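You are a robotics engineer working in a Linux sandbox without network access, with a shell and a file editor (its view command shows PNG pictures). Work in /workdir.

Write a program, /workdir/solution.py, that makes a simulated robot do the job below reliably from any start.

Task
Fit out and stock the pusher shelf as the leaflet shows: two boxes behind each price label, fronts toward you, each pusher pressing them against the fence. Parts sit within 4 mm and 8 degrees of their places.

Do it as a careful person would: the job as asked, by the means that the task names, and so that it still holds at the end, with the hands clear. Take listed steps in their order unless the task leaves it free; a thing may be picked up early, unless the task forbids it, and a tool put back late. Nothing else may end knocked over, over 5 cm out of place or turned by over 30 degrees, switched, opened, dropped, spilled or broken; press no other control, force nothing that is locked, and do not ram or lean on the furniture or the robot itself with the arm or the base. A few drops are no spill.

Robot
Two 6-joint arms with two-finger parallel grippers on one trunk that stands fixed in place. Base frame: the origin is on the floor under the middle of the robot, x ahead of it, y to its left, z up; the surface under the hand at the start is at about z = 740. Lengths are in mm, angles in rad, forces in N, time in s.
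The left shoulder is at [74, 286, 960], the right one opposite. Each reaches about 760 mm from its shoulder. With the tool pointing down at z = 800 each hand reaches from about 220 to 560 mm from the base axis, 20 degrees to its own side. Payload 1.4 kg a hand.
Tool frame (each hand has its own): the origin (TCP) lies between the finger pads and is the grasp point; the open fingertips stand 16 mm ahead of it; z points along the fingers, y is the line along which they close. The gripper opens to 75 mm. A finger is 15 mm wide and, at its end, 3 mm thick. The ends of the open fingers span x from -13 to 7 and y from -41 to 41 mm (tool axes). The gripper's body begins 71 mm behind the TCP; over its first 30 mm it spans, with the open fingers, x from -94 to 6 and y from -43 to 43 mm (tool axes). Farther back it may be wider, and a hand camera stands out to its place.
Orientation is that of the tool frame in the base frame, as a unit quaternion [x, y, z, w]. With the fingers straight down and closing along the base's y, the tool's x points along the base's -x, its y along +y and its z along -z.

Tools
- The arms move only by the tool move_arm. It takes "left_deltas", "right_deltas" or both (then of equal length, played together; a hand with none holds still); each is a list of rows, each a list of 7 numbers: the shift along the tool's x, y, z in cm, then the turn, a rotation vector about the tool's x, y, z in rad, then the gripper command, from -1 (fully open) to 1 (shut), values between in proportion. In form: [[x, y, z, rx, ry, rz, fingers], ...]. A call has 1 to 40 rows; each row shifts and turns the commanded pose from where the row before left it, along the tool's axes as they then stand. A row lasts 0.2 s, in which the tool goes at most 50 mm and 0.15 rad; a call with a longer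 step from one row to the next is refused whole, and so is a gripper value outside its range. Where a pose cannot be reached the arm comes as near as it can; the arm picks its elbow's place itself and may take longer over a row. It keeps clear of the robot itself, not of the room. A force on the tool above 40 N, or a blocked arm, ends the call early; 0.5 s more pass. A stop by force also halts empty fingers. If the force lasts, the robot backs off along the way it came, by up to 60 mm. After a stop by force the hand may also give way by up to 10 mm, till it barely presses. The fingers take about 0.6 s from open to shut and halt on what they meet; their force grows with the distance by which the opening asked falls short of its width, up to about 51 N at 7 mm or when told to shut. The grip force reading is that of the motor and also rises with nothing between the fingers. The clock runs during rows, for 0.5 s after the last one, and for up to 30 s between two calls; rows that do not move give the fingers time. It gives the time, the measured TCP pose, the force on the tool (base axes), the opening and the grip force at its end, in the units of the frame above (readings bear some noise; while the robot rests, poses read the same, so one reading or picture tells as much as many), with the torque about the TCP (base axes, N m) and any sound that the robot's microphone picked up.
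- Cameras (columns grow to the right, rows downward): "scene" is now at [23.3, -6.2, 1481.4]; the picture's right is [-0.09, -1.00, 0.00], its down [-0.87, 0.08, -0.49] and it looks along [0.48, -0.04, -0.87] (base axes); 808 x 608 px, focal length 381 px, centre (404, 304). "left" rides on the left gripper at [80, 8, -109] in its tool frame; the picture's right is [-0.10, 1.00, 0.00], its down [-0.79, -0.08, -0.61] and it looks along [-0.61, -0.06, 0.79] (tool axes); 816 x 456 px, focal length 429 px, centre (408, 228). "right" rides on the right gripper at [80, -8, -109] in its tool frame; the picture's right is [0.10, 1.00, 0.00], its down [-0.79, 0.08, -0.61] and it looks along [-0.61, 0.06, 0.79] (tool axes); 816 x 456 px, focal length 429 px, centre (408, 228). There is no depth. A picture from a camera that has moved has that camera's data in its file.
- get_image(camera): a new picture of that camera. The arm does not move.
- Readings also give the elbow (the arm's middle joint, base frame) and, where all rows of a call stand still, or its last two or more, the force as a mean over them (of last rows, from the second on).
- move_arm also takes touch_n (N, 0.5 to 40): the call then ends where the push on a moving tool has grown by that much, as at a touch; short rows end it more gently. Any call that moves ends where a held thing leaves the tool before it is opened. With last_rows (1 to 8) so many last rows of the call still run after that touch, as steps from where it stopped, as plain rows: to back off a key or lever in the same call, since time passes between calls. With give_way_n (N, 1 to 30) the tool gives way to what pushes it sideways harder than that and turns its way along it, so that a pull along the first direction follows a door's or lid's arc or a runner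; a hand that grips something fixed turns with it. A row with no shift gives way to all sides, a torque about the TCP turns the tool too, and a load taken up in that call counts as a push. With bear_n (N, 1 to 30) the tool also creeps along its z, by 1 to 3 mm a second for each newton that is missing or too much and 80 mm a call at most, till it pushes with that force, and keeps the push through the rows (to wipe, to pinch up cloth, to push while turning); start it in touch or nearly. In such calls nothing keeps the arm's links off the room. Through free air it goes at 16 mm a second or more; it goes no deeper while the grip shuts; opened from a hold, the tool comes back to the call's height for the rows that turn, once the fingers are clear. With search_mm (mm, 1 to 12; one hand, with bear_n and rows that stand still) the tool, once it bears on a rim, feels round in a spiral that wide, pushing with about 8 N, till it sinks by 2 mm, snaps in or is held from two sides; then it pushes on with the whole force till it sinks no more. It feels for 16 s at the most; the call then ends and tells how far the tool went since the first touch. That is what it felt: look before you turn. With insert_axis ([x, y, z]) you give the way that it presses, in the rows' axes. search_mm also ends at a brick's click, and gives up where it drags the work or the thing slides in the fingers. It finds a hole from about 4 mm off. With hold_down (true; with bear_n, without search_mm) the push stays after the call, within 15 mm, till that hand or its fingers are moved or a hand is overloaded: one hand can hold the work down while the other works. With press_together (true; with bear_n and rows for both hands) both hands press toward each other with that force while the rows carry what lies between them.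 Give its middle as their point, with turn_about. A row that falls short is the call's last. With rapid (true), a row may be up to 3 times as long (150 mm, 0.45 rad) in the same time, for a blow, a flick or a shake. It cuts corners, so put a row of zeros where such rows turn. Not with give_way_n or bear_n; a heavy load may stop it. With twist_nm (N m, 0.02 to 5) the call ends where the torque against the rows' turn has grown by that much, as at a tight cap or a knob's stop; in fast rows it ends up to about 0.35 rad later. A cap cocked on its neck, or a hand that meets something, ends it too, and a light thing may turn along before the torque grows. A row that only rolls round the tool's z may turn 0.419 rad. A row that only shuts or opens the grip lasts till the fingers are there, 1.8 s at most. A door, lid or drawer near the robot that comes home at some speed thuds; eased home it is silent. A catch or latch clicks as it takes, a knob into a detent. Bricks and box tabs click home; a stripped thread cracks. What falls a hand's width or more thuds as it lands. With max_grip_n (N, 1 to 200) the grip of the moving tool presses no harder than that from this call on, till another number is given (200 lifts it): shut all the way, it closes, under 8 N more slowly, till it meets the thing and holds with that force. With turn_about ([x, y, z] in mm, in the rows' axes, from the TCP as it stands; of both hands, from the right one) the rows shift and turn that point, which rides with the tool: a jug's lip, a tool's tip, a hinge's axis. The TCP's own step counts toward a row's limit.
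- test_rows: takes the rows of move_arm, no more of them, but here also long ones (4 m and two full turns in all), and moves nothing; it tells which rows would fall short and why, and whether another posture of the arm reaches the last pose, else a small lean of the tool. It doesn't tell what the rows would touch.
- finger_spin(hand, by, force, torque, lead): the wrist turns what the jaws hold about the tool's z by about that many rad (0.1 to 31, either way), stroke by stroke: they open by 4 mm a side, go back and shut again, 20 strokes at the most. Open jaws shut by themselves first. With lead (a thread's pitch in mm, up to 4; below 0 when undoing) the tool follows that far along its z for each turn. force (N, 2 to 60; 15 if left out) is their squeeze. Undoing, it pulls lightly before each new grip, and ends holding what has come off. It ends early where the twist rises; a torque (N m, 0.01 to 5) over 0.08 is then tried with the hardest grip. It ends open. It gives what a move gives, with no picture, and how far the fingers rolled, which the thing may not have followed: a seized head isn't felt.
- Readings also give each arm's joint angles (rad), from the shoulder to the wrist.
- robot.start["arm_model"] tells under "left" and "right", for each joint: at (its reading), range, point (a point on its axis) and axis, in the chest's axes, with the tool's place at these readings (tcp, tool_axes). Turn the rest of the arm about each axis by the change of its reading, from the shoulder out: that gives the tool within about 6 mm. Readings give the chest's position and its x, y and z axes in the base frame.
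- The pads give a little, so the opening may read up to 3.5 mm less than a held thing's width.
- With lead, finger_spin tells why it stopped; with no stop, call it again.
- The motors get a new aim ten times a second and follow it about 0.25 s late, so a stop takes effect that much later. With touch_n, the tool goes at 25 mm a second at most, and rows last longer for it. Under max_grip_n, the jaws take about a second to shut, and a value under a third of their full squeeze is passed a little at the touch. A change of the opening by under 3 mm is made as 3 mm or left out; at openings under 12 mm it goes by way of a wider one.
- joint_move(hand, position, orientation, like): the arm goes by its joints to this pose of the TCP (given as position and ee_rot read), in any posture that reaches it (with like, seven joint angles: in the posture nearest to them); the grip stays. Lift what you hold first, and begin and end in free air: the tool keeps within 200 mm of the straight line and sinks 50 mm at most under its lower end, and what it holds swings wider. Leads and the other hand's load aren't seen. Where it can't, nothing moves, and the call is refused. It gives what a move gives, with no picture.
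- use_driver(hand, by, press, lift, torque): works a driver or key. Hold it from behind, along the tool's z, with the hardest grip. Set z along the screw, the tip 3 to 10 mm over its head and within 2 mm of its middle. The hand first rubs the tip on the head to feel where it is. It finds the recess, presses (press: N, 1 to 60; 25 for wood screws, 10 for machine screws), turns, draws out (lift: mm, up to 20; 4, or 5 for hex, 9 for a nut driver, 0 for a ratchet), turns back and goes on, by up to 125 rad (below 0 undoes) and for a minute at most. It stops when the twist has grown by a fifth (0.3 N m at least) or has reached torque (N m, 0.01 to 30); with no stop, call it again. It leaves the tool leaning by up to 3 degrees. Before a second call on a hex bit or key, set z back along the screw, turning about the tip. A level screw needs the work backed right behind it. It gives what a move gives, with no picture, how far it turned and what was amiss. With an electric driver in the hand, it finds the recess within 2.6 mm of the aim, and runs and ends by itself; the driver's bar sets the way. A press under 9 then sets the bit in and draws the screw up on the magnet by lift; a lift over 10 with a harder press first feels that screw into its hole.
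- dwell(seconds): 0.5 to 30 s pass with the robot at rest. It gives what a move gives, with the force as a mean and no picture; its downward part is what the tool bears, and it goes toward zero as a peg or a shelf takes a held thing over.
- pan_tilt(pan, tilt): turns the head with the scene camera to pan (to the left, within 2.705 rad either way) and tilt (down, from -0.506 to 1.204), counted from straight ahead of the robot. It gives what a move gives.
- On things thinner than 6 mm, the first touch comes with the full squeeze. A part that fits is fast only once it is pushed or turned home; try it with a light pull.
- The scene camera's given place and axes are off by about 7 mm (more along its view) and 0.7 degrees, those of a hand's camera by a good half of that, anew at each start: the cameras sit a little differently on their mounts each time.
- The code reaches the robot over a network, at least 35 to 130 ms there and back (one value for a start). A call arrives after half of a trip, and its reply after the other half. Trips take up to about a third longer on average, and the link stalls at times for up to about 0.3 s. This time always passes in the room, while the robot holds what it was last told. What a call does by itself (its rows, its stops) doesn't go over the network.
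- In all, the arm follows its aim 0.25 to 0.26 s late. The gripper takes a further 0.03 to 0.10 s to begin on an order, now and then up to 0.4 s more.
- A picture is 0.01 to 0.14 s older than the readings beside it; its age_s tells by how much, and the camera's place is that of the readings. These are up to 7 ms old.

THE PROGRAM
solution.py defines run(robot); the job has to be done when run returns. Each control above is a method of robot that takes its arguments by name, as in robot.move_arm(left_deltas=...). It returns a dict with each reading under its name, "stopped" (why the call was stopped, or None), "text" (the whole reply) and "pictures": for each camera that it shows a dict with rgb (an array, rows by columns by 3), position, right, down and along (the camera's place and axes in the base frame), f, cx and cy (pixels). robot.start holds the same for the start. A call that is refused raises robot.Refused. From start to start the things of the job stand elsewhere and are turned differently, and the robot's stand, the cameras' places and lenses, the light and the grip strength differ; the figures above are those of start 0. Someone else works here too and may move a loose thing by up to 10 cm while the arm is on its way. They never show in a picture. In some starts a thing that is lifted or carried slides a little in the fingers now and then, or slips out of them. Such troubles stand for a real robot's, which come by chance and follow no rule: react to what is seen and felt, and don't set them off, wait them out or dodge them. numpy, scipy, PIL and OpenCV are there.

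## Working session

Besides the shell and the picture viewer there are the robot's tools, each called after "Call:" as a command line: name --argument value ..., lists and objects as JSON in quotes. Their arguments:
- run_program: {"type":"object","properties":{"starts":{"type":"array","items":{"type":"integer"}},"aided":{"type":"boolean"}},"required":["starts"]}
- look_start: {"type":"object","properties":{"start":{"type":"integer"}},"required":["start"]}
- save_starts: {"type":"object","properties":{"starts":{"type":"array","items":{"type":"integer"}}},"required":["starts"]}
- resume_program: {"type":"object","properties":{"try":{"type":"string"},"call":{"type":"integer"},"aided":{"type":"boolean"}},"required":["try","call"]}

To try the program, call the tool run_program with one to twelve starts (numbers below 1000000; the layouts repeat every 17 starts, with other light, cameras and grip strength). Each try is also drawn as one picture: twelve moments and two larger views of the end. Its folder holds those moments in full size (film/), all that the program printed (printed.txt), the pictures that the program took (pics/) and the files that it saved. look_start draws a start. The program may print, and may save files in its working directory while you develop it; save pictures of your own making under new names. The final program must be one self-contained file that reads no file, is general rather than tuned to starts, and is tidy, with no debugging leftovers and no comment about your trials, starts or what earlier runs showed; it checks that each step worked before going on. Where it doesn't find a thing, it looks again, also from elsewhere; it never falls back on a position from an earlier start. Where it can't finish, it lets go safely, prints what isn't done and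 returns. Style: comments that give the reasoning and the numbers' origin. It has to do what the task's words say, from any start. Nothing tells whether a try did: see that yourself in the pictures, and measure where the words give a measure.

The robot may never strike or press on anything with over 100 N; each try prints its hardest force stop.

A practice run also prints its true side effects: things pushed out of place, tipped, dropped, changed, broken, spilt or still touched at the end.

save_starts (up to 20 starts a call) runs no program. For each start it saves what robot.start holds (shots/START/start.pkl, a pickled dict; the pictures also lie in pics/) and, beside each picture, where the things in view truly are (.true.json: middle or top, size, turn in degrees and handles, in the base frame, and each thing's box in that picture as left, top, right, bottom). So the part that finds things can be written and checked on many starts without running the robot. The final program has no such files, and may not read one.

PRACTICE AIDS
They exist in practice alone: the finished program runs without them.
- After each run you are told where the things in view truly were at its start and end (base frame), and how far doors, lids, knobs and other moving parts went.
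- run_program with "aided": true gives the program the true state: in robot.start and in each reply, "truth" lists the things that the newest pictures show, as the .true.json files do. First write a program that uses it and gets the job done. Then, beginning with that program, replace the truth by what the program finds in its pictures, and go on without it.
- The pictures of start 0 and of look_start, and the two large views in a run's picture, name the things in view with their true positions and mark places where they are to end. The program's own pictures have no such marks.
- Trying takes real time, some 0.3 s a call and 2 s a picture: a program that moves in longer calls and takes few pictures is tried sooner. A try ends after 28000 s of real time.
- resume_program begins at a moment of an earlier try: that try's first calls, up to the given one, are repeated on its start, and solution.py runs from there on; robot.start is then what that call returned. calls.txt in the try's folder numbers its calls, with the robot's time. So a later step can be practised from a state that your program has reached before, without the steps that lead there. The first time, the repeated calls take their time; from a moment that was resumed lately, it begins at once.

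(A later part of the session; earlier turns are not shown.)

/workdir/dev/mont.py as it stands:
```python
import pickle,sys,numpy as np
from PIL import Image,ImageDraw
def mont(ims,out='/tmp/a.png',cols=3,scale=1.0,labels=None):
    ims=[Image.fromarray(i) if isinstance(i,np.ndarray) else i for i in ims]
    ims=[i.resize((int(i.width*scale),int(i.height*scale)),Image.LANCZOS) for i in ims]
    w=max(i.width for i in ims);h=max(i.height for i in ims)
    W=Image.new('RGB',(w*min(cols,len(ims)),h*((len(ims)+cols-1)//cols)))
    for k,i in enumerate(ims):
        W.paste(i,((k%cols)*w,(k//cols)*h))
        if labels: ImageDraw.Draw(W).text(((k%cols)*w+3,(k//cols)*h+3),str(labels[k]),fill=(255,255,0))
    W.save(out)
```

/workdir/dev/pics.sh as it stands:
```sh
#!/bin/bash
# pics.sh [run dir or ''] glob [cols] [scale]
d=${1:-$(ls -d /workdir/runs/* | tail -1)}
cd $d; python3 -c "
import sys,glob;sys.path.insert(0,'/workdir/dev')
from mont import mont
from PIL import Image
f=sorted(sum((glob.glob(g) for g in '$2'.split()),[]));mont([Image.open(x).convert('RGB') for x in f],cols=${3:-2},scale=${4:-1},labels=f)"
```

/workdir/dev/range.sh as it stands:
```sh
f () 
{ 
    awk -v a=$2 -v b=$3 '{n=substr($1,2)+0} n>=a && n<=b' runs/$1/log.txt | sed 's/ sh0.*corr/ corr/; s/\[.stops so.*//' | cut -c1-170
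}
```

```bash
cd /workdir; grep -E "STEP|leg|placed|SAID|OFF tea" runs/042_start126/log.txt | sed -n '/front tea/,$p' | cut -c1-210 | head -22; grep -h "leg left tea \[7" runs/0[23]*/log.txt runs/042*/log.txt | cut -c1-200 | tail -12
```

```text
[452 743] STEP front tea box
[452 743] leg left tea [448.3 277.6 740.    0.    0.  -80.4] [  0.   0.  66. 180.  30. 180.] 0 goal [519.6 -35.6 763.5   4.   -0.  -90.3]
[469 768]    SAID stopped in row 4 (left hand): the held thing left the tool; the commanded pose is now the measured one ['stopped in row 4 (left hand): the held thing left the tool; the commanded pose is now t
[479 783] STEP front tea box
[479 783] leg left tea [445.6 272.8 740.    0.    0.  -77.7] [  0.   0.  66. 180.  20. 180.] 0 goal [530.5 -35.7 766.4  12.   -0.  -90.3]
[519 833] placed [ 1.27 19.53 -0.56  0.03  0.07 -0.56]
[522 839] STEP front plaster box
[522 839] leg left plaster [403.  414.2 740.    0.    0.  -90.1] [  0.   0.  74. 180.   0.  -0.] 0 relay [ 368.2   26.8  740.     0.     0.  -135. ]
[567 901] STEP front plaster box
[567 901] leg right plaster [ 371.    26.   740.    -0.     0.  -134.9] [  0.   0.  74. 180.  10.  -0.] 0 goal [ 512.4 -135.6  762.    -0.    -0.   -90.3]
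[620 975] placed [ 0.63 -0.32  0.44 -0.08 -0.14  0.17]
[624 982] STEP front rose box
[624 982] leg left rose [361.9 268.5 740.    0.   -0.  -77. ] [  0.   0.  66. 180.  10. 180.] 0 goal [514.7  90.4 762.   -0.   -0.  -90.3]
[666 1033] placed [ 0.11  0.16 -0.22 -0.51  0.02  0.37]
[669 1039] STEP back tea box
[670 1039] STEP back tea box
[671 1039] STEP back tea box
[672 1039] STEP back tea box
[673 1039] STEP back tea box
[674 1039] STEP back plaster box
[674 1039] leg left plaster [584.  420.8 740.    0.    0.  -95.7] [  0.   0.  74. 180. -10. 180.] 0 relay [368.2  26.8 740.    0.    0.  -45. ]
[706 1097] STEP back plaster box
[731 1089] leg left tea [715.  284.2 740.   -0.   -0.   86.1] [  0.    0.   85.2 180.   10.  180. ] -35 relay [372.  145.6 740.    0.    0.  -90. ]
[759 1124] leg left tea [721.1 286.1 740.   -0.   -0.   86.8] [  0.    0.   85.2 180.   10.   -0. ] 35 relay [ 394.   185.6  740.     0.     0.  -112.5]
[790 1167] leg left tea [743.8 286.5 740.   -0.   -0.   85.4] [-15.   0.  88. 180.  20. 180.] -40 relay [372.  105.6 740.    0.    0.  -90. ]
[811 1199] leg left tea [744.  286.4 740.   -0.   -0.   85.3] [-30.   0.  88. 180.  10.  -0.] 40 relay [ 394.   185.6  740.     0.     0.  -112.5]
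[833 1234] leg left tea [744.3 286.6 740.   -0.   -0.   85.2] [-42.   0.  88. 180.  10.  -0.] 40 relay [ 394.   185.6  740.     0.     0.  -112.5]
[847 1259] leg left tea [745.  286.5 740.   -0.   -0.   84.8] [-30.   0.  88. 180.  20. 180.] -40 relay [372.  105.6 740.    0.    0.  -90. ]
[862 1283] leg left tea [745.  286.4 740.   -0.   -0.   85.1] [-15.   0.  88. 180.  20. 180.] -40 relay [372.  105.6 740.    0.    0.  -90. ]
[615 937] leg left tea [711.8 284.4 740.   -0.   -0.   87.2] [  0.    0.   85.2 180.   10.   -0. ] 35 relay [ 414.1  185.4  740.     0.     0.  -135. ]
[611 960] leg left tea [728.3 295.  740.   -0.   -0.   86.1] [  0.    0.   85.2 180.   10.   -0. ] 35 relay [ 405.4  237.4  740.     0.     0.  -112.5]
[605 953] leg left tea [713.9 281.2 740.   -0.   -0.   86.8] [  0.    0.   85.2 180.   10.   -0. ] 35 relay [ 415.  183.  740.    0.    0. -135.]
[636 907] leg left tea [718.3 281.8 740.   -0.   -0.   87.5] [  0.    0.   85.2 180.   10.   -0. ] 35 relay [ 419.8  185.5  740.     0.     0.  -135. ]
[663 944] leg left tea [721.  282.4 740.   -0.   -0.   86. ] [  0.    0.   85.2 180.    0.   -0. ] 35 relay [ 397.8  185.5  740.     0.     0.  -112.5]
```

```bash
cd /workdir; . dev/range.sh; sed -n '/^\[783 /,/^\[841 /p' runs/042_start130/log.txt | cut -c1-250 | sed -E 's/ (sh|le|pu|di|fe|st|ro|te)[0-9.]+\/[0-9]+//g' ; dev/pics.sh runs/042_start130 'o08[0-4]*.jpg' 3 0.6
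```

```text
[783 1180] survey: pushers [np.float64(134.5), np.float64(134.5), np.float64(134.5)] missing []
[783 1180] STEP back plaster box
[783 1180] leg right plaster [375.1 -36.8 740.    0.    0.  -67.3] [ 12.   0.  74. 180. -30. 180.] 0 goal [586.2 -69.1 763.4   4.    0.  -90. ]
[787 1187]   look r pl0.81/30 pl0.79/74 corr [ 0.06  0.06 -0.44  0.01  0.06 -0.04] true-est [0.6 0.4 0. ] dyaw -0.0 tilt 0 (est 0) w=65.9
[790 1189]   look r pl0.74/61 pl0.75/94 corr [-0.12  0.05 -0.04  0.05 -0.04  0.11] true-est [1.1 0.6 0. ] dyaw 0.1 tilt 0 (est 0) w=65.9
[794 1193]    at grip [-0.06 -0.04 -0.26  0.01 -0.07 -0.11] 0.55
[797 1197]    bias opening 38.9
[800 1204]    RESTING 3.3
[801 1206]    RESTING 0.8
[802 1206]    RESTING 0.6
[803 1207]    RESTING 1.1
[804 1208]    RESTING 1.3
[805 1209]    RESTING 1.3
[807 1211]    RESTING 1.9
[808 1212]    RESTING 1.2
[809 1213]    RESTING 0.8
[810 1214]    RESTING 1.0
[811 1215]    RESTING 0.5
[813 1216]    slide [ 0.02 -0.02  0.12] 0.21 0.95
[813 1216]   look r pl0.68/102 corr [-0.57 -0.82  0.3   0.19 -0.12  0.15] true-est [ 2.  -0.5  0.6] dyaw 0.2 tilt 4 (est 4) w=38.9
[818 1222]    slide [-0.71 -1.17  8.48] 12.07 0.93
[818 1222]   look r pl0.76/142 corr [ 0.35  0.22 -0.78 -0.08  0.12 -0.14] true-est [2.1 0.4 1.9] dyaw 0.4 tilt 24 (est 24) w=39.0
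[818 1222] peck -8 0 [-19.21   7.52  55.39 -13.8    7.64  81.49]
[825 1230]    slide [-0.85 -1.37  9.43] 1.34 0.91
[825 1230]   look r pl0.70/117 corr [-0.17 -0.12  0.31  0.02 -0.04 -0.03] true-est [ 1.1 -0.4  1.5] dyaw 0.1 tilt 14 (est 13) w=38.9
[825 1230] peck -13 0 [-13.04   2.47  42.38 -11.44   2.42  56.79]
[830 1235]    slide [-0.82 -1.37  9.47] 1.41 0.89
[830 1235]   look r pl0.56/145 corr [0. 0. 0. 0. 0. 0.] true-est [-2.1 11.6 15.8] dyaw -0.1 tilt 6 (est 3) w=38.9
[830 1235] levelled [-0.81 -1.2  37.34 -0.81 -1.35 37.26]
[836 1245]    slide [ 10.45 -10.36 -22.51] 42.76 0.3
[836 1245]   look r pl0.51/178 corr [-4.31  2.59 -1.86 -0.81 -0.14  0.3 ] true-est [-2.5  1.2 20.1] dyaw 6.8 tilt 53 (est 6) w=38.9
[836 1245] down [10.13  9.81  3.56 10.18 11.78  2.  ]
[840 1252]   look r pl0.43/86 pl0.19/122 corr [0. 0. 0. 0. 0. 0.] true-est [  1.4 -30.1  24. ] dyaw 0.0 tilt 42 (est 0) w=47.8
[840 1252] placed [ 9.57 20.96 -0.   -0.   -0.   -0.  ]
[840 1252]    rss 420
[845 1261] TILTED {'name': 'shelf divider', 'centre': [580.0, -116.0, 784.0], 'size': [16.0, 163.0, 66.0], 'yaw': -90.0, 'tilt': 6, 'foot_top_z': [750.0, 817.0]}
[845 1261] TILTED {'name': 'shelf divider', 'centre': [580.0, -37.0, 783.0], 'size': [16.0, 163.0, 66.0], 'yaw': -90.0, 'tilt': 4, 'foot_top_z': [750.0, 817.0]}
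[845 1261] TILTED {'name': 'plaster box', 'centre': [558.0, -87.0, 832.0], 'size': [66.0, 40.0, 90.0], 'yaw': -90.0, 'tilt': 42, 'foot_top_z': [776.0, 887.0]}
[845 1261]   OFF tea front tea box true-est [-8.5 -3.5  1.6] dyaw 0.2 tilt 0 (est 1)
[845 1261]   OFF tea back tea box true-est [-6.8  0.2  1.4] dyaw 0.2 tilt 0 (est 0)
[845 1261]   OFF plaster back plaster box true-est [  1.4 -30.1  25. ] dyaw 0.0 tilt 42 (est 0)
[845 1261] survey: pushers [np.float64(134.5), np.float64(134.5), np.float64(134.5)] missing []
[845 1261] STEP back rose box
[845 1261] leg left rose [ 373.3  319.3  740.     0.     0.  -105.8] [  0.   0.  66. 180. -10.  -0.] 0 goal [582.7 156.9 762.    0.    0.  -90. ]
[849 1266]   look l corr [ 0.93  0.06 -0.45 -0.07  0.19 -0.02] true-est [-0.3  3.8 -0. ] dyaw 0.6 tilt 0 (est 0) w=67.9
[851 1269]    RESTING 0.9
[853 1270]   look l corr [ 0.86  0.57  0.11 -0.09  0.16  0.06] true-est [-1.1  4.  -0. ] dyaw 0.5 tilt 0 (est 0) w=67.9
[857 1275]    at grip [ 0.16  0.59 -0.25  0.1  -0.    0.08] 0.67
[860 1278]    bias opening 41.9
[863 1286]    RESTING 3.1
[864 1287]    RESTING 1.4
[867 1290]    RESTING 1.5
[869 1291]    slide [ 0.06 -0.03  0.2 ] 0.39 0.93
[869 1291]   look l corr [-0.22  0.86 -0.02 -0.29  0.15 -0.25] true-est [-0.7 -4.6 -0.7] dyaw -0.4 tilt 1 (est 0) w=41.9
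[874 1297]    slide [ 0.09 -0.05  0.25] 0.48 0.93
[874 1297]   look l corr [ 0.07 -0.47 -0.31  0.04 -0.03  0.  ] true-est [-1.5 -0.8 -0.7] dyaw -0.1 tilt 8 (est 8) w=41.9
[874 1297] peck -8 0 [-7.44  0.01 40.34 -6.38  0.22 56.14]
[879 1303]    slide [0.03 0.   0.19] 0.32 0.93
[879 1303]   look l corr [-0.16 -0.1   0.04  0.09  0.03 -0.01] true-est [-1.3 -1.3 -0.3] dyaw -0.1 tilt 1 (est 0) w=41.9
[879 1303] levelled [ 2.63 -0.47 39.16  2.63 -0.36 39.35]
[886 1311]    slide [-0.04  0.06  0.24] 0.4 0.91
[886 1311]   look l corr [ 0.2  -0.38 -0.29  0.09  0.03  0.04] true-est [ 0.4 -0.6  1.1] dyaw -0.0 tilt 1 (est 0) w=41.9
[886 1311] down [ 1.42  1.   -0.96  1.42  1.08 -1.14]
[890 1317]   look l corr [0.05 0.02 0.11 0.08 0.01 0.01] true-est [-0.1 -0.2 -0.3] dyaw 0.1 tilt 0 (est 0) w=49.8
[890 1317] placed [-0.75  1.4   0.32 -0.06 -0.18 -0.06]
[890 1317]    rss 420
[893 1323] TILTED {'name': 'shelf divider', 'centre': [580.0, -116.0, 784.0], 'size': [16.0, 163.0, 66.0], 'yaw': -90.0, 'tilt': 6, 'foot_top_z': [750.0, 817.0]}
[893 1323] TILTED {'name': 'shelf divider', 'centre': [580.0, -37.0, 783.0], 'size': [16.0, 163.0, 66.0], 'yaw': -90.0, 'tilt': 4, 'foot_top_z': [750.0, 817.0]}
[893 1323] TILTED {'name': 'plaster box', 'centre': [558.0, -87.0, 832.0], 'size': [66.0, 40.0, 90.0], 'yaw': -90.0, 'tilt': 42, 'foot_top_z': [776.0, 887.0]}
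[893 1323]   OFF tea front tea box true-est [-8.5 -3.5  1.6] dyaw 0.2 tilt 0 (est 1)
[893 1323]   OFF tea back tea box true-est [-6.8  0.2  1.4] dyaw 0.2 tilt 0 (est 0)
[893 1323]   OFF plaster back plaster box true-est [  1.4 -30.1  25. ] dyaw 0.0 tilt 42 (est 0)
[893 1323] survey: pushers [np.float64(134.5), np.float64(134.5), np.float64(134.5)] missing []
[893 1323] STEP release the rose pusher
[896 1334]    RESTING 0.5
[898 1334]   look l corr [-0.47 -3.95  0.95 -0.43  0.32  0.18]  w=0.0
[902 1341] shove left [ 2.62 -1.36  6.99]
[903 1342] shove left [12.24 -3.25 12.32]
[904 1343] shove left [-12.55   2.01 -10.79]
[905 1344]    rss 420
[908 1350] TILTED {'name': 'shelf divider', 'centre': [580.0, -116.0, 784.0], 'size': [16.0, 163.0, 66.0], 'yaw': -90.0, 'tilt': 6, 'foot_top_z': [750.0, 817.0]}
[908 1350] TILTED {'name': 'shelf divider', 'centre': [580.0, -37.0, 783.0], 'size': [16.0, 163.0, 66.0], 'yaw': -90.0, 'tilt': 4, 'foot_top_z': [750.0, 817.0]}
[908 1350] TILTED {'name': 'plaster box', 'centre': [558.0, -87.0, 832.0], 'size': [66.0, 40.0, 90.0], 'yaw': -90.0, 'tilt': 42, 'foot_top_z': [776.0, 887.0]}
[908 1350]   OFF tea front tea box true-est [-8.5 -3.5  1.6] dyaw 0.2 tilt 0 (est 1)
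[908 1350]   OFF tea back tea box true-est [-6.8  0.2  1.4] dyaw 0.2 tilt 0 (est 0)
[908 1350]   OFF plaster back plaster box true-est [  1.4 -30.1  25. ] dyaw 0.0 tilt 42 (est 0)
[908 1350] survey: pushers [np.float64(76.6), np.float64(134.5), np.float64(134.5)] missing []
[911 1354]   look l pl0.32/19 corr [-3.53 -4.5  -0.23  0.23 -0.01  0.05]  w=0.0
[911 1354] released 0.56 93 0.3
[911 1354]    rss 420
[914 1360] TILTED {'name': 'shelf divider', 'centre': [580.0, -116.0, 784.0], 'size': [16.0, 163.0, 66.0], 'yaw': -90.0, 'tilt': 6, 'foot_top_z': [750.0, 817.0]}
[914 1360] TILTED {'name': 'shelf divider', 'centre': [580.0, -37.0, 783.0], 'size': [16.0, 163.0, 66.0], 'yaw': -90.0, 'tilt': 4, 'foot_top_z': [750.0, 817.0]}
[914 1360] TILTED {'name': 'plaster box', 'centre': [558.0, -87.0, 832.0], 'size': [66.0, 40.0, 90.0], 'yaw': -90.0, 'tilt': 42, 'foot_top_z': [776.0, 887.0]}
[914 1360]   OFF tea front tea box true-est [-8.2 -1.7  2.2] dyaw -0.0 tilt 0 (est 2)
[914 1360]   OFF tea back tea box true-est [-5.6  0.   1. ] dyaw 0.2 tilt 0 (est 0)
[914 1360]   OFF plaster back plaster box true-est [  1.4 -30.1  25. ] dyaw 0.0 tilt 42 (est 0)
[914 1360] survey: pushers [np.float64(76.6), np.float64(134.5), np.float64(134.5)] missing []
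[914 1360] STEP release the tea pusher
[917 1369]    RESTING 13.3
[918 1369]    RESTING 1.4
[920 1370]   look l pl0.24/47 corr [  0.55 -10.29  -2.03   0.52   0.55  -0.15]  w=0.0
[923 1376] shove left [-1.93  2.25 -9.22]
[924 1377]    rss 420
[927 1383] TILTED {'name': 'shelf divider', 'centre': [580.0, -116.0, 784.0], 'size': [16.0, 163.0, 66.0], 'yaw': -90.0, 'tilt': 6, 'foot_top_z': [750.0, 817.0]}
[927 1383] TILTED {'name': 'shelf divider', 'centre': [580.0, -37.0, 783.0], 'size': [16.0, 163.0, 66.0], 'yaw': -90.0, 'tilt': 4, 'foot_top_z': [750.0, 817.0]}
[927 1383] TILTED {'name': 'plaster box', 'centre': [558.0, -87.0, 832.0], 'size': [66.0, 40.0, 90.0], 'yaw': -90.0, 'tilt': 42, 'foot_top_z': [776.0, 887.0]}
[927 1383]   OFF tea front tea box true-est [-7.4 -0.7  2.6] dyaw 0.5 tilt 0 (est 2)
[927 1383]   OFF tea back tea box true-est [-5.8  0.7  1.3] dyaw -0.5 tilt 0 (est 1)
[927 1383]   OFF plaster back plaster box true-est [  1.4 -30.1  25. ] dyaw 0.0 tilt 42 (est 0)
[927 1383] survey: pushers [np.float64(76.6), np.float64(134.5), np.float64(134.5)] missing []
[927 1383]    rss 420
[928 1383] TILTED {'name': 'shelf divider', 'centre': [580.0, -116.0, 784.0], 'size': [16.0, 163.0, 66.0], 'yaw': -90.0, 'tilt': 6, 'foot_top_z': [750.0, 817.0]}
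[928 1383] TILTED {'name': 'shelf divider', 'centre': [580.0, -37.0, 783.0], 'size': [16.0, 163.0, 66.0], 'yaw': -90.0, 'tilt': 4, 'foot_top_z': [750.0, 817.0]}
[928 1383] TILTED {'name': 'plaster box', 'centre': [558.0, -87.0, 832.0], 'size': [66.0, 40.0, 90.0], 'yaw': -90.0, 'tilt': 42, 'foot_top_z': [776.0, 887.0]}
[928 1383]   OFF tea front tea box true-est [-7.4 -0.7  2.6] dyaw 0.5 tilt 0 (est 2)
[928 1383]   OFF tea back tea box true-est [-5.8  0.7  1.3] dyaw -0.5 tilt 0 (est 1)
[928 1383]   OFF plaster back plaster box true-est [  1.4 -30.1  25. ] dyaw 0.0 tilt 42 (est 0)
[928 1383] survey: pushers [np.float64(76.6), np.float64(134.5), np.float64(134.5)] missing []
[928 1383] STEP release the tea pusher
[931 1392]    RESTING 0.6
[933 1393]   look l corr [ 0.19  5.94  2.29 -0.25 -0.24  0.15]  w=0.0
[937 1399] shove left [ 6.82 -0.92  7.22]
[938 1400] shove left [-5.17 -0.07 -1.03]
[939 1402]    rss 420
[942 1408] TILTED {'name': 'shelf divider', 'centre': [580.0, -116.0, 784.0], 'size': [16.0, 163.0, 66.0], 'yaw': -90.0, 'tilt': 6, 'foot_top_z': [750.0, 817.0]}
[942 1408] TILTED {'name': 'shelf divider', 'centre': [580.0, -37.0, 783.0], 'size': [16.0, 163.0, 66.0], 'yaw': -90.0, 'tilt': 4, 'foot_top_z': [750.0, 817.0]}
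[942 1408] TILTED {'name': 'plaster box', 'centre': [557.0, -87.0, 832.0], 'size': [66.0, 40.0, 90.0], 'yaw': -90.0, 'tilt': 42, 'foot_top_z': [776.0, 887.0]}
[942 1408]   OFF tea front tea box true-est [-7.  -0.6 -0. ] dyaw 0.0 tilt 0 (est 0)
[942 1408]   OFF tea back tea box true-est [-5.8 -0.6 -0. ] dyaw 0.0 tilt 0 (est 0)
[942 1408]   OFF plaster back plaster box true-est [  1.4 -31.1  25. ] dyaw 0.0 tilt 42 (est 0)
[942 1408] survey: pushers [np.float64(76.6), np.float64(76.6), np.float64(134.5)] missing []
[945 1413]   look l pl0.52/85 pl0.15/38 corr [-1.95 -0.34  0.59 -0.06 -0.3  -0.22]  w=0.0
[945 1413] released 0.48 88 0.25
[945 1413]    rss 420
[948 1419] TILTED {'name': 'shelf divider', 'centre': [580.0, -116.0, 784.0], 'size': [16.0, 163.0, 66.0], 'yaw': -90.0, 'tilt': 6, 'foot_top_z': [750.0, 817.0]}
[948 1419] TILTED {'name': 'shelf divider', 'centre': [580.0, -37.0, 783.0], 'size': [16.0, 163.0, 66.0], 'yaw': -90.0, 'tilt': 4, 'foot_top_z': [750.0, 817.0]}
[948 1419] TILTED {'name': 'plaster box', 'centre': [557.0, -87.0, 832.0], 'size': [66.0, 40.0, 90.0], 'yaw': -90.0, 'tilt': 42, 'foot_top_z': [776.0, 887.0]}
[948 1419]   OFF tea front tea box true-est [-5.7 -0.2  0.1] dyaw 0.3 tilt 0 (est 1)
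[948 1419]   OFF tea back tea box true-est [-5.3  0.4  0.4] dyaw -0.3 tilt 0 (est 1)
[948 1419]   OFF plaster back plaster box true-est [  1.4 -31.1  25. ] dyaw 0.0 tilt 42 (est 0)
[948 1419] survey: pushers [np.float64(76.6), np.float64(76.6), np.float64(134.5)] missing []
[948 1419] STEP release the plaster pusher
[951 1429]    RESTING 0.8
[953 1430]   look r pl0.09/112 corr [0. 0. 0. 0. 0. 0.]  w=0.0
[956 1434] shove right [ 1.91 -1.84 -7.44]
[957 1435]    rss 420
[959 1440]    RESTING 0.5
[961 1441] TILTED {'name': 'shelf divider', 'centre': [580.0, -116.0, 784.0], 'size': [16.0, 163.0, 66.0], 'yaw': -90.0, 'tilt': 6, 'foot_top_z': [750.0, 817.0]}
[961 1441] TILTED {'name': 'plaster box', 'centre': [547.0, -87.0, 832.0], 'size': [66.0, 40.0, 90.0], 'yaw': -90.0, 'tilt': 42, 'foot_top_z': [777.0, 888.0]}
[961 1441]   OFF tea front tea box true-est [-5.7  0.8  0.1] dyaw 0.3 tilt 0 (est 1)
[961 1441]   OFF tea back tea box true-est [-5.3  1.4  0.4] dyaw -0.3 tilt 0 (est 1)
[961 1441]   OFF plaster back plaster box true-est [ 1.4 -1.6 25. ] dyaw 0.0 tilt 42 (est 0)
[961 1441] survey: pushers [np.float64(76.6), np.float64(76.6), np.float64(72.6)] missing []
[964 1445]   look r pl0.71/91 pl0.41/83 corr [ 1.57  1.5   2.86 -0.02  1.01 -0.06]  w=0.0
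[964 1445] released 0.41 83 0.21
[966 1450]    RESTING 0.8
[968 1451]   look r pl0.64/74 pl0.36/89 corr [-0.11  1.16  0.83  0.05 -0.09 -0.3 ]  w=0.0
[968 1451] released 0.36 89 0.24
[970 1456]    RESTING 0.7
[972 1457]   look r pl0.63/96 pl0.29/79 corr [ 0.69 -0.4  -1.52 -0.06 -0.09  0.03]  w=0.0
[972 1457] released 0.29 79 0.13
[975 1462]    rss 420
[978 1466] TILTED {'name': 'shelf divider', 'centre': [580.0, -116.0, 784.0], 'size': [16.0, 163.0, 66.0], 'yaw': -90.0, 'tilt': 6, 'foot_top_z': [750.0, 817.0]}
[978 1466] TILTED {'name': 'plaster box', 'centre': [547.0, -87.0, 832.0], 'size': [66.0, 40.0, 90.0], 'yaw': -90.0, 'tilt': 42, 'foot_top_z': [777.0, 888.0]}
[978 1466]   OFF tea front tea box true-est [-5.2  2.  -1.2] dyaw 0.2 tilt 0 (est 0)
[978 1466]   OFF plaster front plaster box true-est [-1.1 -5.3  2.4] dyaw 0.1 tilt 2 (est 1)
[978 1466]   OFF plaster back plaster box true-est [  2.2 -40.8  24.1] dyaw 0.0 tilt 42 (est 0)
[978 1466] survey: pushers [np.float64(76.6), np.float64(76.6), np.float64(134.4)] missing []
[978 1466] STEP release the plaster pusher
[981 1474]    RESTING 3.3
[983 1475]   look r pl0.15/111 corr [0. 0. 0. 0. 0. 0.]  w=0.0
[987 1480] shove right [ 5.49 -0.21 -7.75]
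[988 1481] shove right [-3.41 -0.71 -8.74]
[989 1483]    rss 420
[993 1489]    RESTING 0.8
[995 1490] TILTED {'name': 'shelf divider', 'centre': [580.0, -116.0, 784.0], 'size': [16.0, 163.0, 66.0], 'yaw': -90.0, 'tilt': 7, 'foot_top_z': [750.0, 817.0]}
[995 1490] TILTED {'name': 'front fence', 'centre': [486.0, 50.0, 773.0], 'size': [340.0, 12.0, 46.0], 'yaw': -90.0, 'tilt': 4, 'foot_top_z': [750.0, 796.0]}
[995 1490] TILTED {'name': 'plaster box', 'centre': [505.0, -73.0, 809.0], 'size': [66.0, 40.0, 90.0], 'yaw': -90.0, 'tilt': 4, 'foot_top_z': [762.0, 856.0]}
[995 1490] TILTED {'name': 'plaster box', 'centre': [546.0, -87.0, 832.0], 'size': [66.0, 40.0, 90.0], 'yaw': -90.0, 'tilt': 44, 'foot_top_z': [776.0, 887.0]}
[995 1490]   OFF tea front tea box true-est [-5.2  1.  -1.2] dyaw 0.2 tilt 0 (est 0)
[995 1490]   OFF plaster back plaster box true-est [ 2.1 -2.6 25. ] dyaw 0.0 tilt 44 (est 0)
[995 1490] survey: pushers [np.float64(76.6), np.float64(76.6), np.float64(72.6)] missing []
[998 1494]   look r pl0.64/101 pl0.37/83 corr [-0.65 -1.34  0.35 -0.03 -0.07 -0.06]  w=0.0
< truncated lines 184-319 >
...yaw -0.1 tilt 45 (est 1)
[1139 1711] survey: pushers [np.float64(76.6), np.float64(76.6), np.float64(134.4)] missing []
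[1139 1711] STEP release the plaster pusher
[1142 1719]    RESTING 0.8
[1144 1720]   look r pl0.12/122 corr [0. 0. 0. 0. 0. 0.]  w=0.0
[1148 1725] shove right [ 6.4  -1.38  1.8 ]
[1149 1726] shove right [-4.26 -0.98 -7.82]
[1150 1728]    rss 420
[1152 1729]    RESTING 0.7
[1156 1735] TILTED {'name': 'shelf divider', 'centre': [579.0, -117.0, 784.0], 'size': [16.0, 163.0, 66.0], 'yaw': -90.0, 'tilt': 8, 'foot_top_z': [750.0, 818.0]}
[1156 1735] TILTED {'name': 'front fence', 'centre': [486.0, 50.0, 773.0], 'size': [340.0, 12.0, 46.0], 'yaw': -90.0, 'tilt': 4, 'foot_top_z': [750.0, 796.0]}
[1156 1735] TILTED {'name': 'plaster box', 'centre': [505.0, -73.0, 809.0], 'size': [66.0, 40.0, 90.0], 'yaw': -90.0, 'tilt': 4, 'foot_top_z': [762.0, 855.0]}
[1156 1735] TILTED {'name': 'plaster box', 'centre': [545.0, -88.0, 831.0], 'size': [66.0, 40.0, 90.0], 'yaw': -90.0, 'tilt': 45, 'foot_top_z': [776.0, 887.0]}
[1156 1735]   OFF divider divider 4 true-est [-1. -4.  1.] dyaw 0.0 tilt 8 (est 0)
[1156 1735]   OFF tea front tea box true-est [-4.2  0.5 -0. ] dyaw 0.0 tilt 0 (est 0)
[1156 1735]   OFF plaster back plaster box true-est [ 2.1 -3.6 24. ] dyaw 0.0 tilt 45 (est 0)
[1156 1735] survey: pushers [np.float64(76.6), np.float64(76.6), np.float64(72.6)] missing []
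[1159 1739]   look r pl0.67/98 pl0.30/90 corr [-0.11 -0.37  0.29  0.01 -0.    0.08]  w=0.0
[1159 1739] released 0.3 90 0.23
[1162 1744]   look r pl0.65/103 pl0.30/98 corr [-0.16  0.34  0.15 -0.06 -0.01 -0.09]  w=0.0
[1162 1744] released 0.3 98 0.24
[1165 1749]   look r pl0.60/110 pl0.18/83 corr [-0.04  0.23 -0.28  0.01 -0.1   0.05]  w=0.0
[1165 1749] released 0.18 83 0.15
[1168 1754]    rss 420
[1171 1758] TILTED {'name': 'shelf divider', 'centre': [579.0, -117.0, 784.0], 'size': [16.0, 163.0, 66.0], 'yaw': -90.0, 'tilt': 8, 'foot_top_z': [750.0, 818.0]}
[1171 1758] TILTED {'name': 'front fence', 'centre': [486.0, 50.0, 773.0], 'size': [340.0, 12.0, 46.0], 'yaw': -90.0, 'tilt': 4, 'foot_top_z': [750.0, 796.0]}
[1171 1758] TILTED {'name': 'plaster box', 'centre': [505.0, -73.0, 809.0], 'size': [66.0, 40.0, 90.0], 'yaw': -90.0, 'tilt': 4, 'foot_top_z': [762.0, 855.0]}
[1171 1758] TILTED {'name': 'plaster box', 'centre': [545.0, -88.0, 831.0], 'size': [66.0, 40.0, 90.0], 'yaw': -90.0, 'tilt': 45, 'foot_top_z': [776.0, 887.0]}
[1171 1758]   OFF divider divider 4 true-est [-1. -4.  1.] dyaw 0.0 tilt 8 (est 0)
[1171 1758]   OFF tea front tea box true-est [-4.1  0.5  0. ] dyaw 0.0 tilt 0 (est 0)
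[1171 1758]   OFF plaster front plaster box true-est [-0.8 -5.   4.5] dyaw 0.1 tilt 4 (est 1)
[1171 1758]   OFF plaster back plaster box true-est [  3.4 -40.7  25. ] dyaw -0.0 tilt 45 (est 1)
[1171 1758] survey: pushers [np.float64(76.6), np.float64(76.6), np.float64(134.4)] missing []
[1171 1758] STEP release the plaster pusher
[1174 1766]    RESTING 0.9
[1176 1767]   look r pl0.19/117 corr [0. 0. 0. 0. 0. 0.]  w=0.0
[1180 1773] shove right [ 2.8  -1.56 -8.4 ]
[1181 1773] shove right [-1.78 -1.96 -7.19]
[1182 1775]    rss 420
[1187 1781] TILTED {'name': 'shelf divider', 'centre': [579.0, -117.0, 784.0], 'size': [16.0, 163.0, 66.0], 'yaw': -90.0, 'tilt': 8, 'foot_top_z': [750.0, 818.0]}
[1187 1781] TILTED {'name': 'front fence', 'centre': [486.0, 50.0, 773.0], 'size': [340.0, 12.0, 46.0], 'yaw': -90.0, 'tilt': 4, 'foot_top_z': [750.0, 796.0]}
[1187 1781] TILTED {'name': 'plaster box', 'centre': [505.0, -73.0, 809.0], 'size': [66.0, 40.0, 90.0], 'yaw': -90.0, 'tilt': 4, 'foot_top_z': [762.0, 855.0]}
[1187 1781] TILTED {'name': 'plaster box', 'centre': [545.0, -88.0, 831.0], 'size': [66.0, 40.0, 90.0], 'yaw': -90.0, 'tilt': 45, 'foot_top_z': [776.0, 887.0]}
[1187 1781]   OFF divider divider 4 true-est [-1. -4.  1.] dyaw 0.0 tilt 8 (est 0)
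[1187 1781]   OFF tea front tea box true-est [-4.1  0.5  0. ] dyaw 0.0 tilt 0 (est 0)
[1187 1781]   OFF plaster back plaster box true-est [ 2.7 -3.6 24. ] dyaw 0.0 tilt 45 (est 0)
[1187 1781] survey: pushers [np.float64(76.6), np.float64(76.6), np.float64(72.6)] missing []
[1189 1785]    RESTING 0.7
[1191 1786]   look r pl0.66/101 pl0.34/85 corr [-0.02  0.03  0.05  0.05 -0.02  0.01]  w=0.0
[1191 1786] released 0.34 85 0.2
[1194 1791]   look r pl0.65/99 pl0.17/78 corr [-0.17  0.16  0.1  -0.09 -0.02 -0.09]  w=0.0
[1194 1791] released 0.17 78 0.24
[1197 1798]   look r pl0.62/112 pl0.23/82 corr [-0.08  0.26 -0.29 -0.01 -0.1   0.09]  w=0.0
[1197 1798] released 0.23 82 0.13
[1200 1803]    rss 420
[1203 1807] TILTED {'name': 'shelf divider', 'centre': [579.0, -117.0, 784.0], 'size': [16.0, 163.0, 66.0], 'yaw': -90.0, 'tilt': 8, 'foot_top_z': [750.0, 818.0]}
[1203 1807] TILTED {'name': 'front fence', 'centre': [486.0, 50.0, 773.0], 'size': [340.0, 12.0, 46.0], 'yaw': -90.0, 'tilt': 4, 'foot_top_z': [750.0, 796.0]}
[1203 1807] TILTED {'name': 'plaster box', 'centre': [505.0, -73.0, 809.0], 'size': [66.0, 40.0, 90.0], 'yaw': -90.0, 'tilt': 4, 'foot_top_z': [762.0, 855.0]}
[1203 1807] TILTED {'name': 'plaster box', 'centre': [545.0, -88.0, 831.0], 'size': [66.0, 40.0, 90.0], 'yaw': -90.0, 'tilt': 45, 'foot_top_z': [776.0, 887.0]}
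[1203 1807]   OFF divider divider 4 true-est [-1. -4.  1.] dyaw 0.0 tilt 8 (est 0)
[1203 1807]   OFF plaster front plaster box true-est [-0.1 -3.4  5.2] dyaw 0.3 tilt 4 (est 1)
[1203 1807]   OFF plaster back plaster box true-est [  3.3 -40.4  24.7] dyaw -0.1 tilt 45 (est 1)
[1203 1807] survey: pushers [np.float64(76.6), np.float64(76.6), np.float64(134.4)] missing []
[1203 1807] STEP release the plaster pusher
[1206 1815]    RESTING 0.8
[1208 1816]   look r pl0.02/78 corr [0. 0. 0. 0. 0. 0.]  w=0.0
[1212 1821] shove right [-0.08  0.23 -6.86]
[1213 1823]    rss 420
[1215 1824]    RESTING 0.8
[1219 1830] TILTED {'name': 'shelf divider', 'centre': [579.0, -117.0, 784.0], 'size': [16.0, 163.0, 66.0], 'yaw': -90.0, 'tilt': 7, 'foot_top_z': [750.0, 818.0]}
[1219 1830] TILTED {'name': 'front fence', 'centre': [486.0, 50.0, 773.0], 'size': [340.0, 12.0, 46.0], 'yaw': -90.0, 'tilt': 4, 'foot_top_z': [750.0, 796.0]}
[1219 1830] TILTED {'name': 'plaster box', 'centre': [505.0, -73.0, 809.0], 'size': [66.0, 40.0, 90.0], 'yaw': -90.0, 'tilt': 4, 'foot_top_z': [762.0, 855.0]}
[1219 1830] TILTED {'name': 'plaster box', 'centre': [545.0, -88.0, 832.0], 'size': [66.0, 40.0, 90.0], 'yaw': -90.0, 'tilt': 45, 'foot_top_z': [776.0, 887.0]}
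[1219 1830]   OFF divider divider 4 true-est [-1. -4.  1.] dyaw 0.0 tilt 7 (est 0)
[1219 1830]   OFF plaster back plaster box true-est [ 2.7 -3.6 25. ] dyaw 0.0 tilt 45 (est 0)
[1219 1830] survey: pushers [np.float64(76.6), np.float64(76.6), np.float64(72.6)] missing []
[1222 1834]   look r pl0.67/100 pl0.30/88 corr [-0.03 -0.08  0.38  0.    0.01  0.05]  w=0.0
[1222 1834] released 0.3 88 0.22
[1225 1839]   look r pl0.65/101 pl0.26/89 corr [-0.03  0.16  0.08 -0.07 -0.04 -0.08]  w=0.0
[1225 1839] released 0.26 89 0.25
[1227 1846]    RESTING 0.5
[1229 1847]   look r pl0.66/109 pl0.19/82 corr [-0.2   0.16 -0.44  0.04 -0.12  0.05]  w=0.0
[1229 1847] released 0.19 82 0.15
[1232 1852]    rss 420
[1235 1856] TILTED {'name': 'shelf divider', 'centre': [579.0, -117.0, 784.0], 'size': [16.0, 163.0, 66.0], 'yaw': -90.0, 'tilt': 7, 'foot_top_z': [750.0, 818.0]}
[1235 1856] TILTED {'name': 'front fence', 'centre': [486.0, 50.0, 773.0], 'size': [340.0, 12.0, 46.0], 'yaw': -90.0, 'tilt': 4, 'foot_top_z': [750.0, 796.0]}
[1235 1856] TILTED {'name': 'plaster box', 'centre': [505.0, -73.0, 809.0], 'size': [66.0, 40.0, 90.0], 'yaw': -90.0, 'tilt': 4, 'foot_top_z': [762.0, 855.0]}
[1235 1856] TILTED {'name': 'plaster box', 'centre': [545.0, -88.0, 832.0], 'size': [66.0, 40.0, 90.0], 'yaw': -90.0, 'tilt': 45, 'foot_top_z': [776.0, 887.0]}
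[1235 1856]   OFF divider divider 4 true-est [-1. -4.  1.] dyaw 0.0 tilt 7 (est 0)
[1235 1856]   OFF plaster front plaster box true-est [ 0.8 -2.   4.5] dyaw 0.4 tilt 4 (est 1)
[1235 1856]   OFF plaster back plaster box true-est [  3.7 -40.7  26.1] dyaw -0.1 tilt 45 (est 1)
[1235 1856] survey: pushers [np.float64(76.6), np.float64(76.6), np.float64(134.4)] missing []
[1235 1856] STEP release the plaster pusher
[1238 1864]    RESTING 0.5
[1240 1865]   look r pl0.16/110 corr [0. 0. 0. 0. 0. 0.]  w=0.0
[1244 1870] shove right [ 1.57 -1.62 -5.61]
[1245 1872]    rss 420
[1250 1878] TILTED {'name': 'shelf divider', 'centre': [579.0, -117.0, 784.0], 'size': [16.0, 163.0, 66.0], 'yaw': -90.0, 'tilt': 7, 'foot_top_z': [750.0, 817.0]}
[1250 1878] TILTED {'name': 'front fence', 'centre': [486.0, 50.0, 773.0], 'size': [340.0, 12.0, 46.0], 'yaw': -90.0, 'tilt': 4, 'foot_top_z': [750.0, 796.0]}
[1250 1878] TILTED {'name': 'plaster box', 'centre': [505.0, -73.0, 809.0], 'size': [66.0, 40.0, 90.0], 'yaw': -90.0, 'tilt': 4, 'foot_top_z': [762.0, 855.0]}
[1250 1878] TILTED {'name': 'plaster box', 'centre': [545.0, -88.0, 832.0], 'size': [66.0, 40.0, 90.0], 'yaw': -90.0, 'tilt': 45, 'foot_top_z': [776.0, 888.0]}
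[1250 1878]   OFF divider divider 4 true-est [-1. -4.  1.] dyaw 0.0 tilt 7 (est 0)
[1250 1878]   OFF plaster front plaster box true-est [ 0.8 -2.   4.5] dyaw 0.4 tilt 4 (est 1)
[1250 1878]   OFF plaster back plaster box true-est [ 3.1 -3.6 25. ] dyaw 0.0 tilt 45 (est 0)
[1250 1878] survey: pushers [np.float64(76.6), np.float64(76.6), np.float64(72.6)] missing []
[1253 1883]   look r pl0.75/86 pl0.24/68 corr [-0.08 -0.01  0.07 -0.05  0.01 -0.01]  w=0.0
[1253 1883] released 0.24 68 0.19
[1256 1886]   look r pl0.66/100 pl0.29/84 corr [-0.03 -0.02  0.3  -0.1  -0.02 -0.08]  w=0.0
[1256 1886] released 0.29 84 0.23
[1259 1890]   look r pl0.50/94 pl0.36/55 corr [ 0.18  0.05 -0.06 -0.04 -0.03  0.06]  w=0.0
[1259 1890] released 0.36 55 0.11
[1262 1895]    rss 420
[1264 1899]    RESTING 0.5
[1266 1900] TILTED {'name': 'shelf divider', 'centre': [579.0, -117.0, 784.0], 'size': [16.0, 163.0, 66.0], 'yaw': -90.0, 'tilt': 7, 'foot_top_z': [750.0, 817.0]}
[1266 1900] TILTED {'name': 'front fence', 'centre': [486.0, 50.0, 773.0], 'size': [340.0, 12.0, 46.0], 'yaw': -90.0, 'tilt': 4, 'foot_top_z': [750.0, 796.0]}
[1266 1900] TILTED {'name': 'plaster box', 'centre': [505.0, -73.0, 809.0], 'size': [66.0, 40.0, 90.0], 'yaw': -90.0, 'tilt': 4, 'foot_top_z': [762.0, 855.0]}
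[1266 1900] TILTED {'name': 'plaster box', 'centre': [545.0, -88.0, 832.0], 'size': [66.0, 40.0, 90.0], 'yaw': -90.0, 'tilt': 45, 'foot_top_z': [776.0, 888.0]}
[1266 1900]   OFF divider divider 4 true-est [-1. -4.  1.] dyaw 0.0 tilt 7 (est 0)
[1266 1900]   OFF plaster back plaster box true-est [  3.3 -40.5  26.1] dyaw -0.1 tilt 45 (est 1)
[1266 1900] survey: pushers [np.float64(76.6), np.float64(76.6), np.float64(134.4)] missing []
[1266 1900] STEP release the plaster pusher
[1269 1908]    RESTING 1.2
[1271 1909]   look r pl0.15/104 corr [0. 0. 0. 0. 0. 0.]  w=0.0
[1275 1914] shove right [-0.96 -1.81 -8.13]
[1276 1916]    rss 420
[1278 1918]    RESTING 0.5
[1281 1923]    RESTING 0.7
[1283 1924] TILTED {'name': 'shelf divider', 'centre': [579.0, -117.0, 784.0], 'size': [16.0, 163.0, 66.0], 'yaw': -90.0, 'tilt': 7, 'foot_top_z': [750.0, 817.0]}
[1283 1924] TILTED {'name': 'front fence', 'centre': [486.0, 50.0, 773.0], 'size': [340.0, 12.0, 46.0], 'yaw': -90.0, 'tilt': 4, 'foot_top_z': [750.0, 796.0]}
[1283 1924] TILTED {'name': 'plaster box', 'centre': [505.0, -73.0, 809.0], 'size': [66.0, 40.0, 90.0], 'yaw': -90.0, 'tilt': 4, 'foot_top_z': [762.0, 855.0]}
[1283 1924] TILTED {'name': 'plaster box', 'centre': [545.0, -88.0, 832.0], 'size': [66.0, 40.0, 90.0], 'yaw': -90.0, 'tilt': 45, 'foot_top_z': [776.0, 888.0]}
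[1283 1924]   OFF divider divider 4 true-est [-1. -4.  1.] dyaw 0.0 tilt 7 (est 0)
[1283 1924]   OFF plaster back plaster box true-est [ 2.7 -3.6 25. ] dyaw 0.0 tilt 45 (est 0)
[1283 1924] survey: pushers [np.float64(76.6), np.float64(76.6), np.float64(72.6)] missing []
[1286 1928]   look r pl0.76/87 pl0.35/71 corr [-0.52  0.11  0.72  0.   -0.09 -0.06]  w=0.0
[1286 1928] released 0.35 71 0.17
[1289 1931]   look r pl0.61/110 pl0.22/131 corr [-0.14 -0.52 -0.39  0.01  0.02 -0.  ]  w=0.0
[1289 1931] released 0.22 131 0.17
[1291 1937]    RESTING 1.0
[1293 1938]   look r pl0.72/98 pl0.31/51 corr [ 0.35  0.01  0.39  0.01 -0.01  0.01]  w=0.0
[1293 1938] released 0.31 51 0.09
[1296 1941]    rss 420
[1298 1945]    RESTING 0.5
[1300 1946] TILTED {'name': 'shelf divider', 'centre': [579.0, -117.0, 784.0], 'size': [16.0, 163.0, 66.0], 'yaw': -90.0, 'tilt': 7, 'foot_top_z': [750.0, 817.0]}
[1300 1946] TILTED {'name': 'front fence', 'centre': [486.0, 50.0, 773.0], 'size': [340.0, 12.0, 46.0], 'yaw': -90.0, 'tilt': 4, 'foot_top_z': [750.0, 796.0]}
[1300 1946] TILTED {'name': 'plaster box', 'centre': [505.0, -73.0, 809.0], 'size': [66.0, 40.0, 90.0], 'yaw': -90.0, 'tilt': 4, 'foot_top_z': [762.0, 855.0]}
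[1300 1946] TILTED {'name': 'plaster box', 'centre': [545.0, -88.0, 832.0], 'size': [66.0, 40.0, 90.0], 'yaw': -90.0, 'tilt': 45, 'foot_top_z': [776.0, 888.0]}
[1300 1946]   OFF divider divider 4 true-est [-1. -4.  1.] dyaw 0.0 tilt 7 (est 0)
[1300 1946]   OFF plaster back plaster box true-est [  2.8 -41.3  27.5] dyaw 0.1 tilt 45 (est 1)
[1300 1946] survey: pushers [np.float64(76.6), np.float64(76.6), np.float64(134.4)] missing []
[1300 1946] STEP release the plaster pusher
[1303 1954]    RESTING 1.0
[1305 1955]   look r pl0.20/92 corr [0. 0. 0. 0. 0. 0.]  w=0.0
[1309 1960] shove right [  5.68   0.86 -24.78]
[1310 1961] shove right [ -9.41  -3.54 -14.88]
[1311 1963]    rss 420
[1313 1965]    RESTING 0.5
[1317 1970] TILTED {'name': 'shelf divider', 'centre': [579.0, -116.0, 784.0], 'size': [16.0, 163.0, 66.0], 'yaw': -90.0, 'tilt': 6, 'foot_top_z': [750.0, 818.0]}
[1317 1970] TILTED {'name': 'front fence', 'centre': [485.0, 50.0, 773.0], 'size': [340.0, 12.0, 46.0], 'yaw': -90.0, 'tilt': 5, 'foot_top_z': [750.0, 796.0]}
[1317 1970] TILTED {'name': 'plaster box', 'centre': [503.0, -74.0, 811.0], 'size': [66.0, 40.0, 90.0], 'yaw': -90.0, 'tilt': 12, 'foot_top_z': [763.0, 860.0]}
[1317 1970] TILTED {'name': 'plaster box', 'centre': [538.0, -86.0, 838.0], 'size': [66.0, 40.0, 90.0], 'yaw': -76.0, 'tilt': 53, 'foot_top_z': [781.0, 895.0]}
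[1317 1970]   OFF tea front tea box true-est [-4.2  0.3  2. ] dyaw 0.0 tilt 1 (est 0)
[1317 1970]   OFF plaster front plaster box true-est [ 0.7 -2.1  4.5] dyaw 0.2 tilt 12 (est 1)
[1317 1970]   OFF plaster back plaster box true-est [  0.3 -10.6  31. ] dyaw 14.0 tilt 53 (est 0)
[1317 1970] survey: pushers [np.float64(76.6), np.float64(76.6), np.float64(72.6)] missing []
[1320 1975]   look r pl0.64/94 pl0.31/68 corr [ 0.04  0.01 -0.44 -0.06  0.06  0.02]  w=0.0
[1320 1975] released 0.31 68 0.2
[1322 1978]    RESTING 0.8
[1324 1979]   look r pl0.52/102 pl0.20/113 corr [-0.19 -0.17  0.58 -0.02 -0.03 -0.04]  w=0.0
[1324 1979] released 0.2 113 0.12
[1326 1985]    RESTING 0.5
[1328 1986]   look r pl0.46/107 pl0.21/54 corr [-0.29 -0.02  0.73  0.02 -0.    0.  ]  w=0.0
[1328 1986] released 0.21 54 0.07
```

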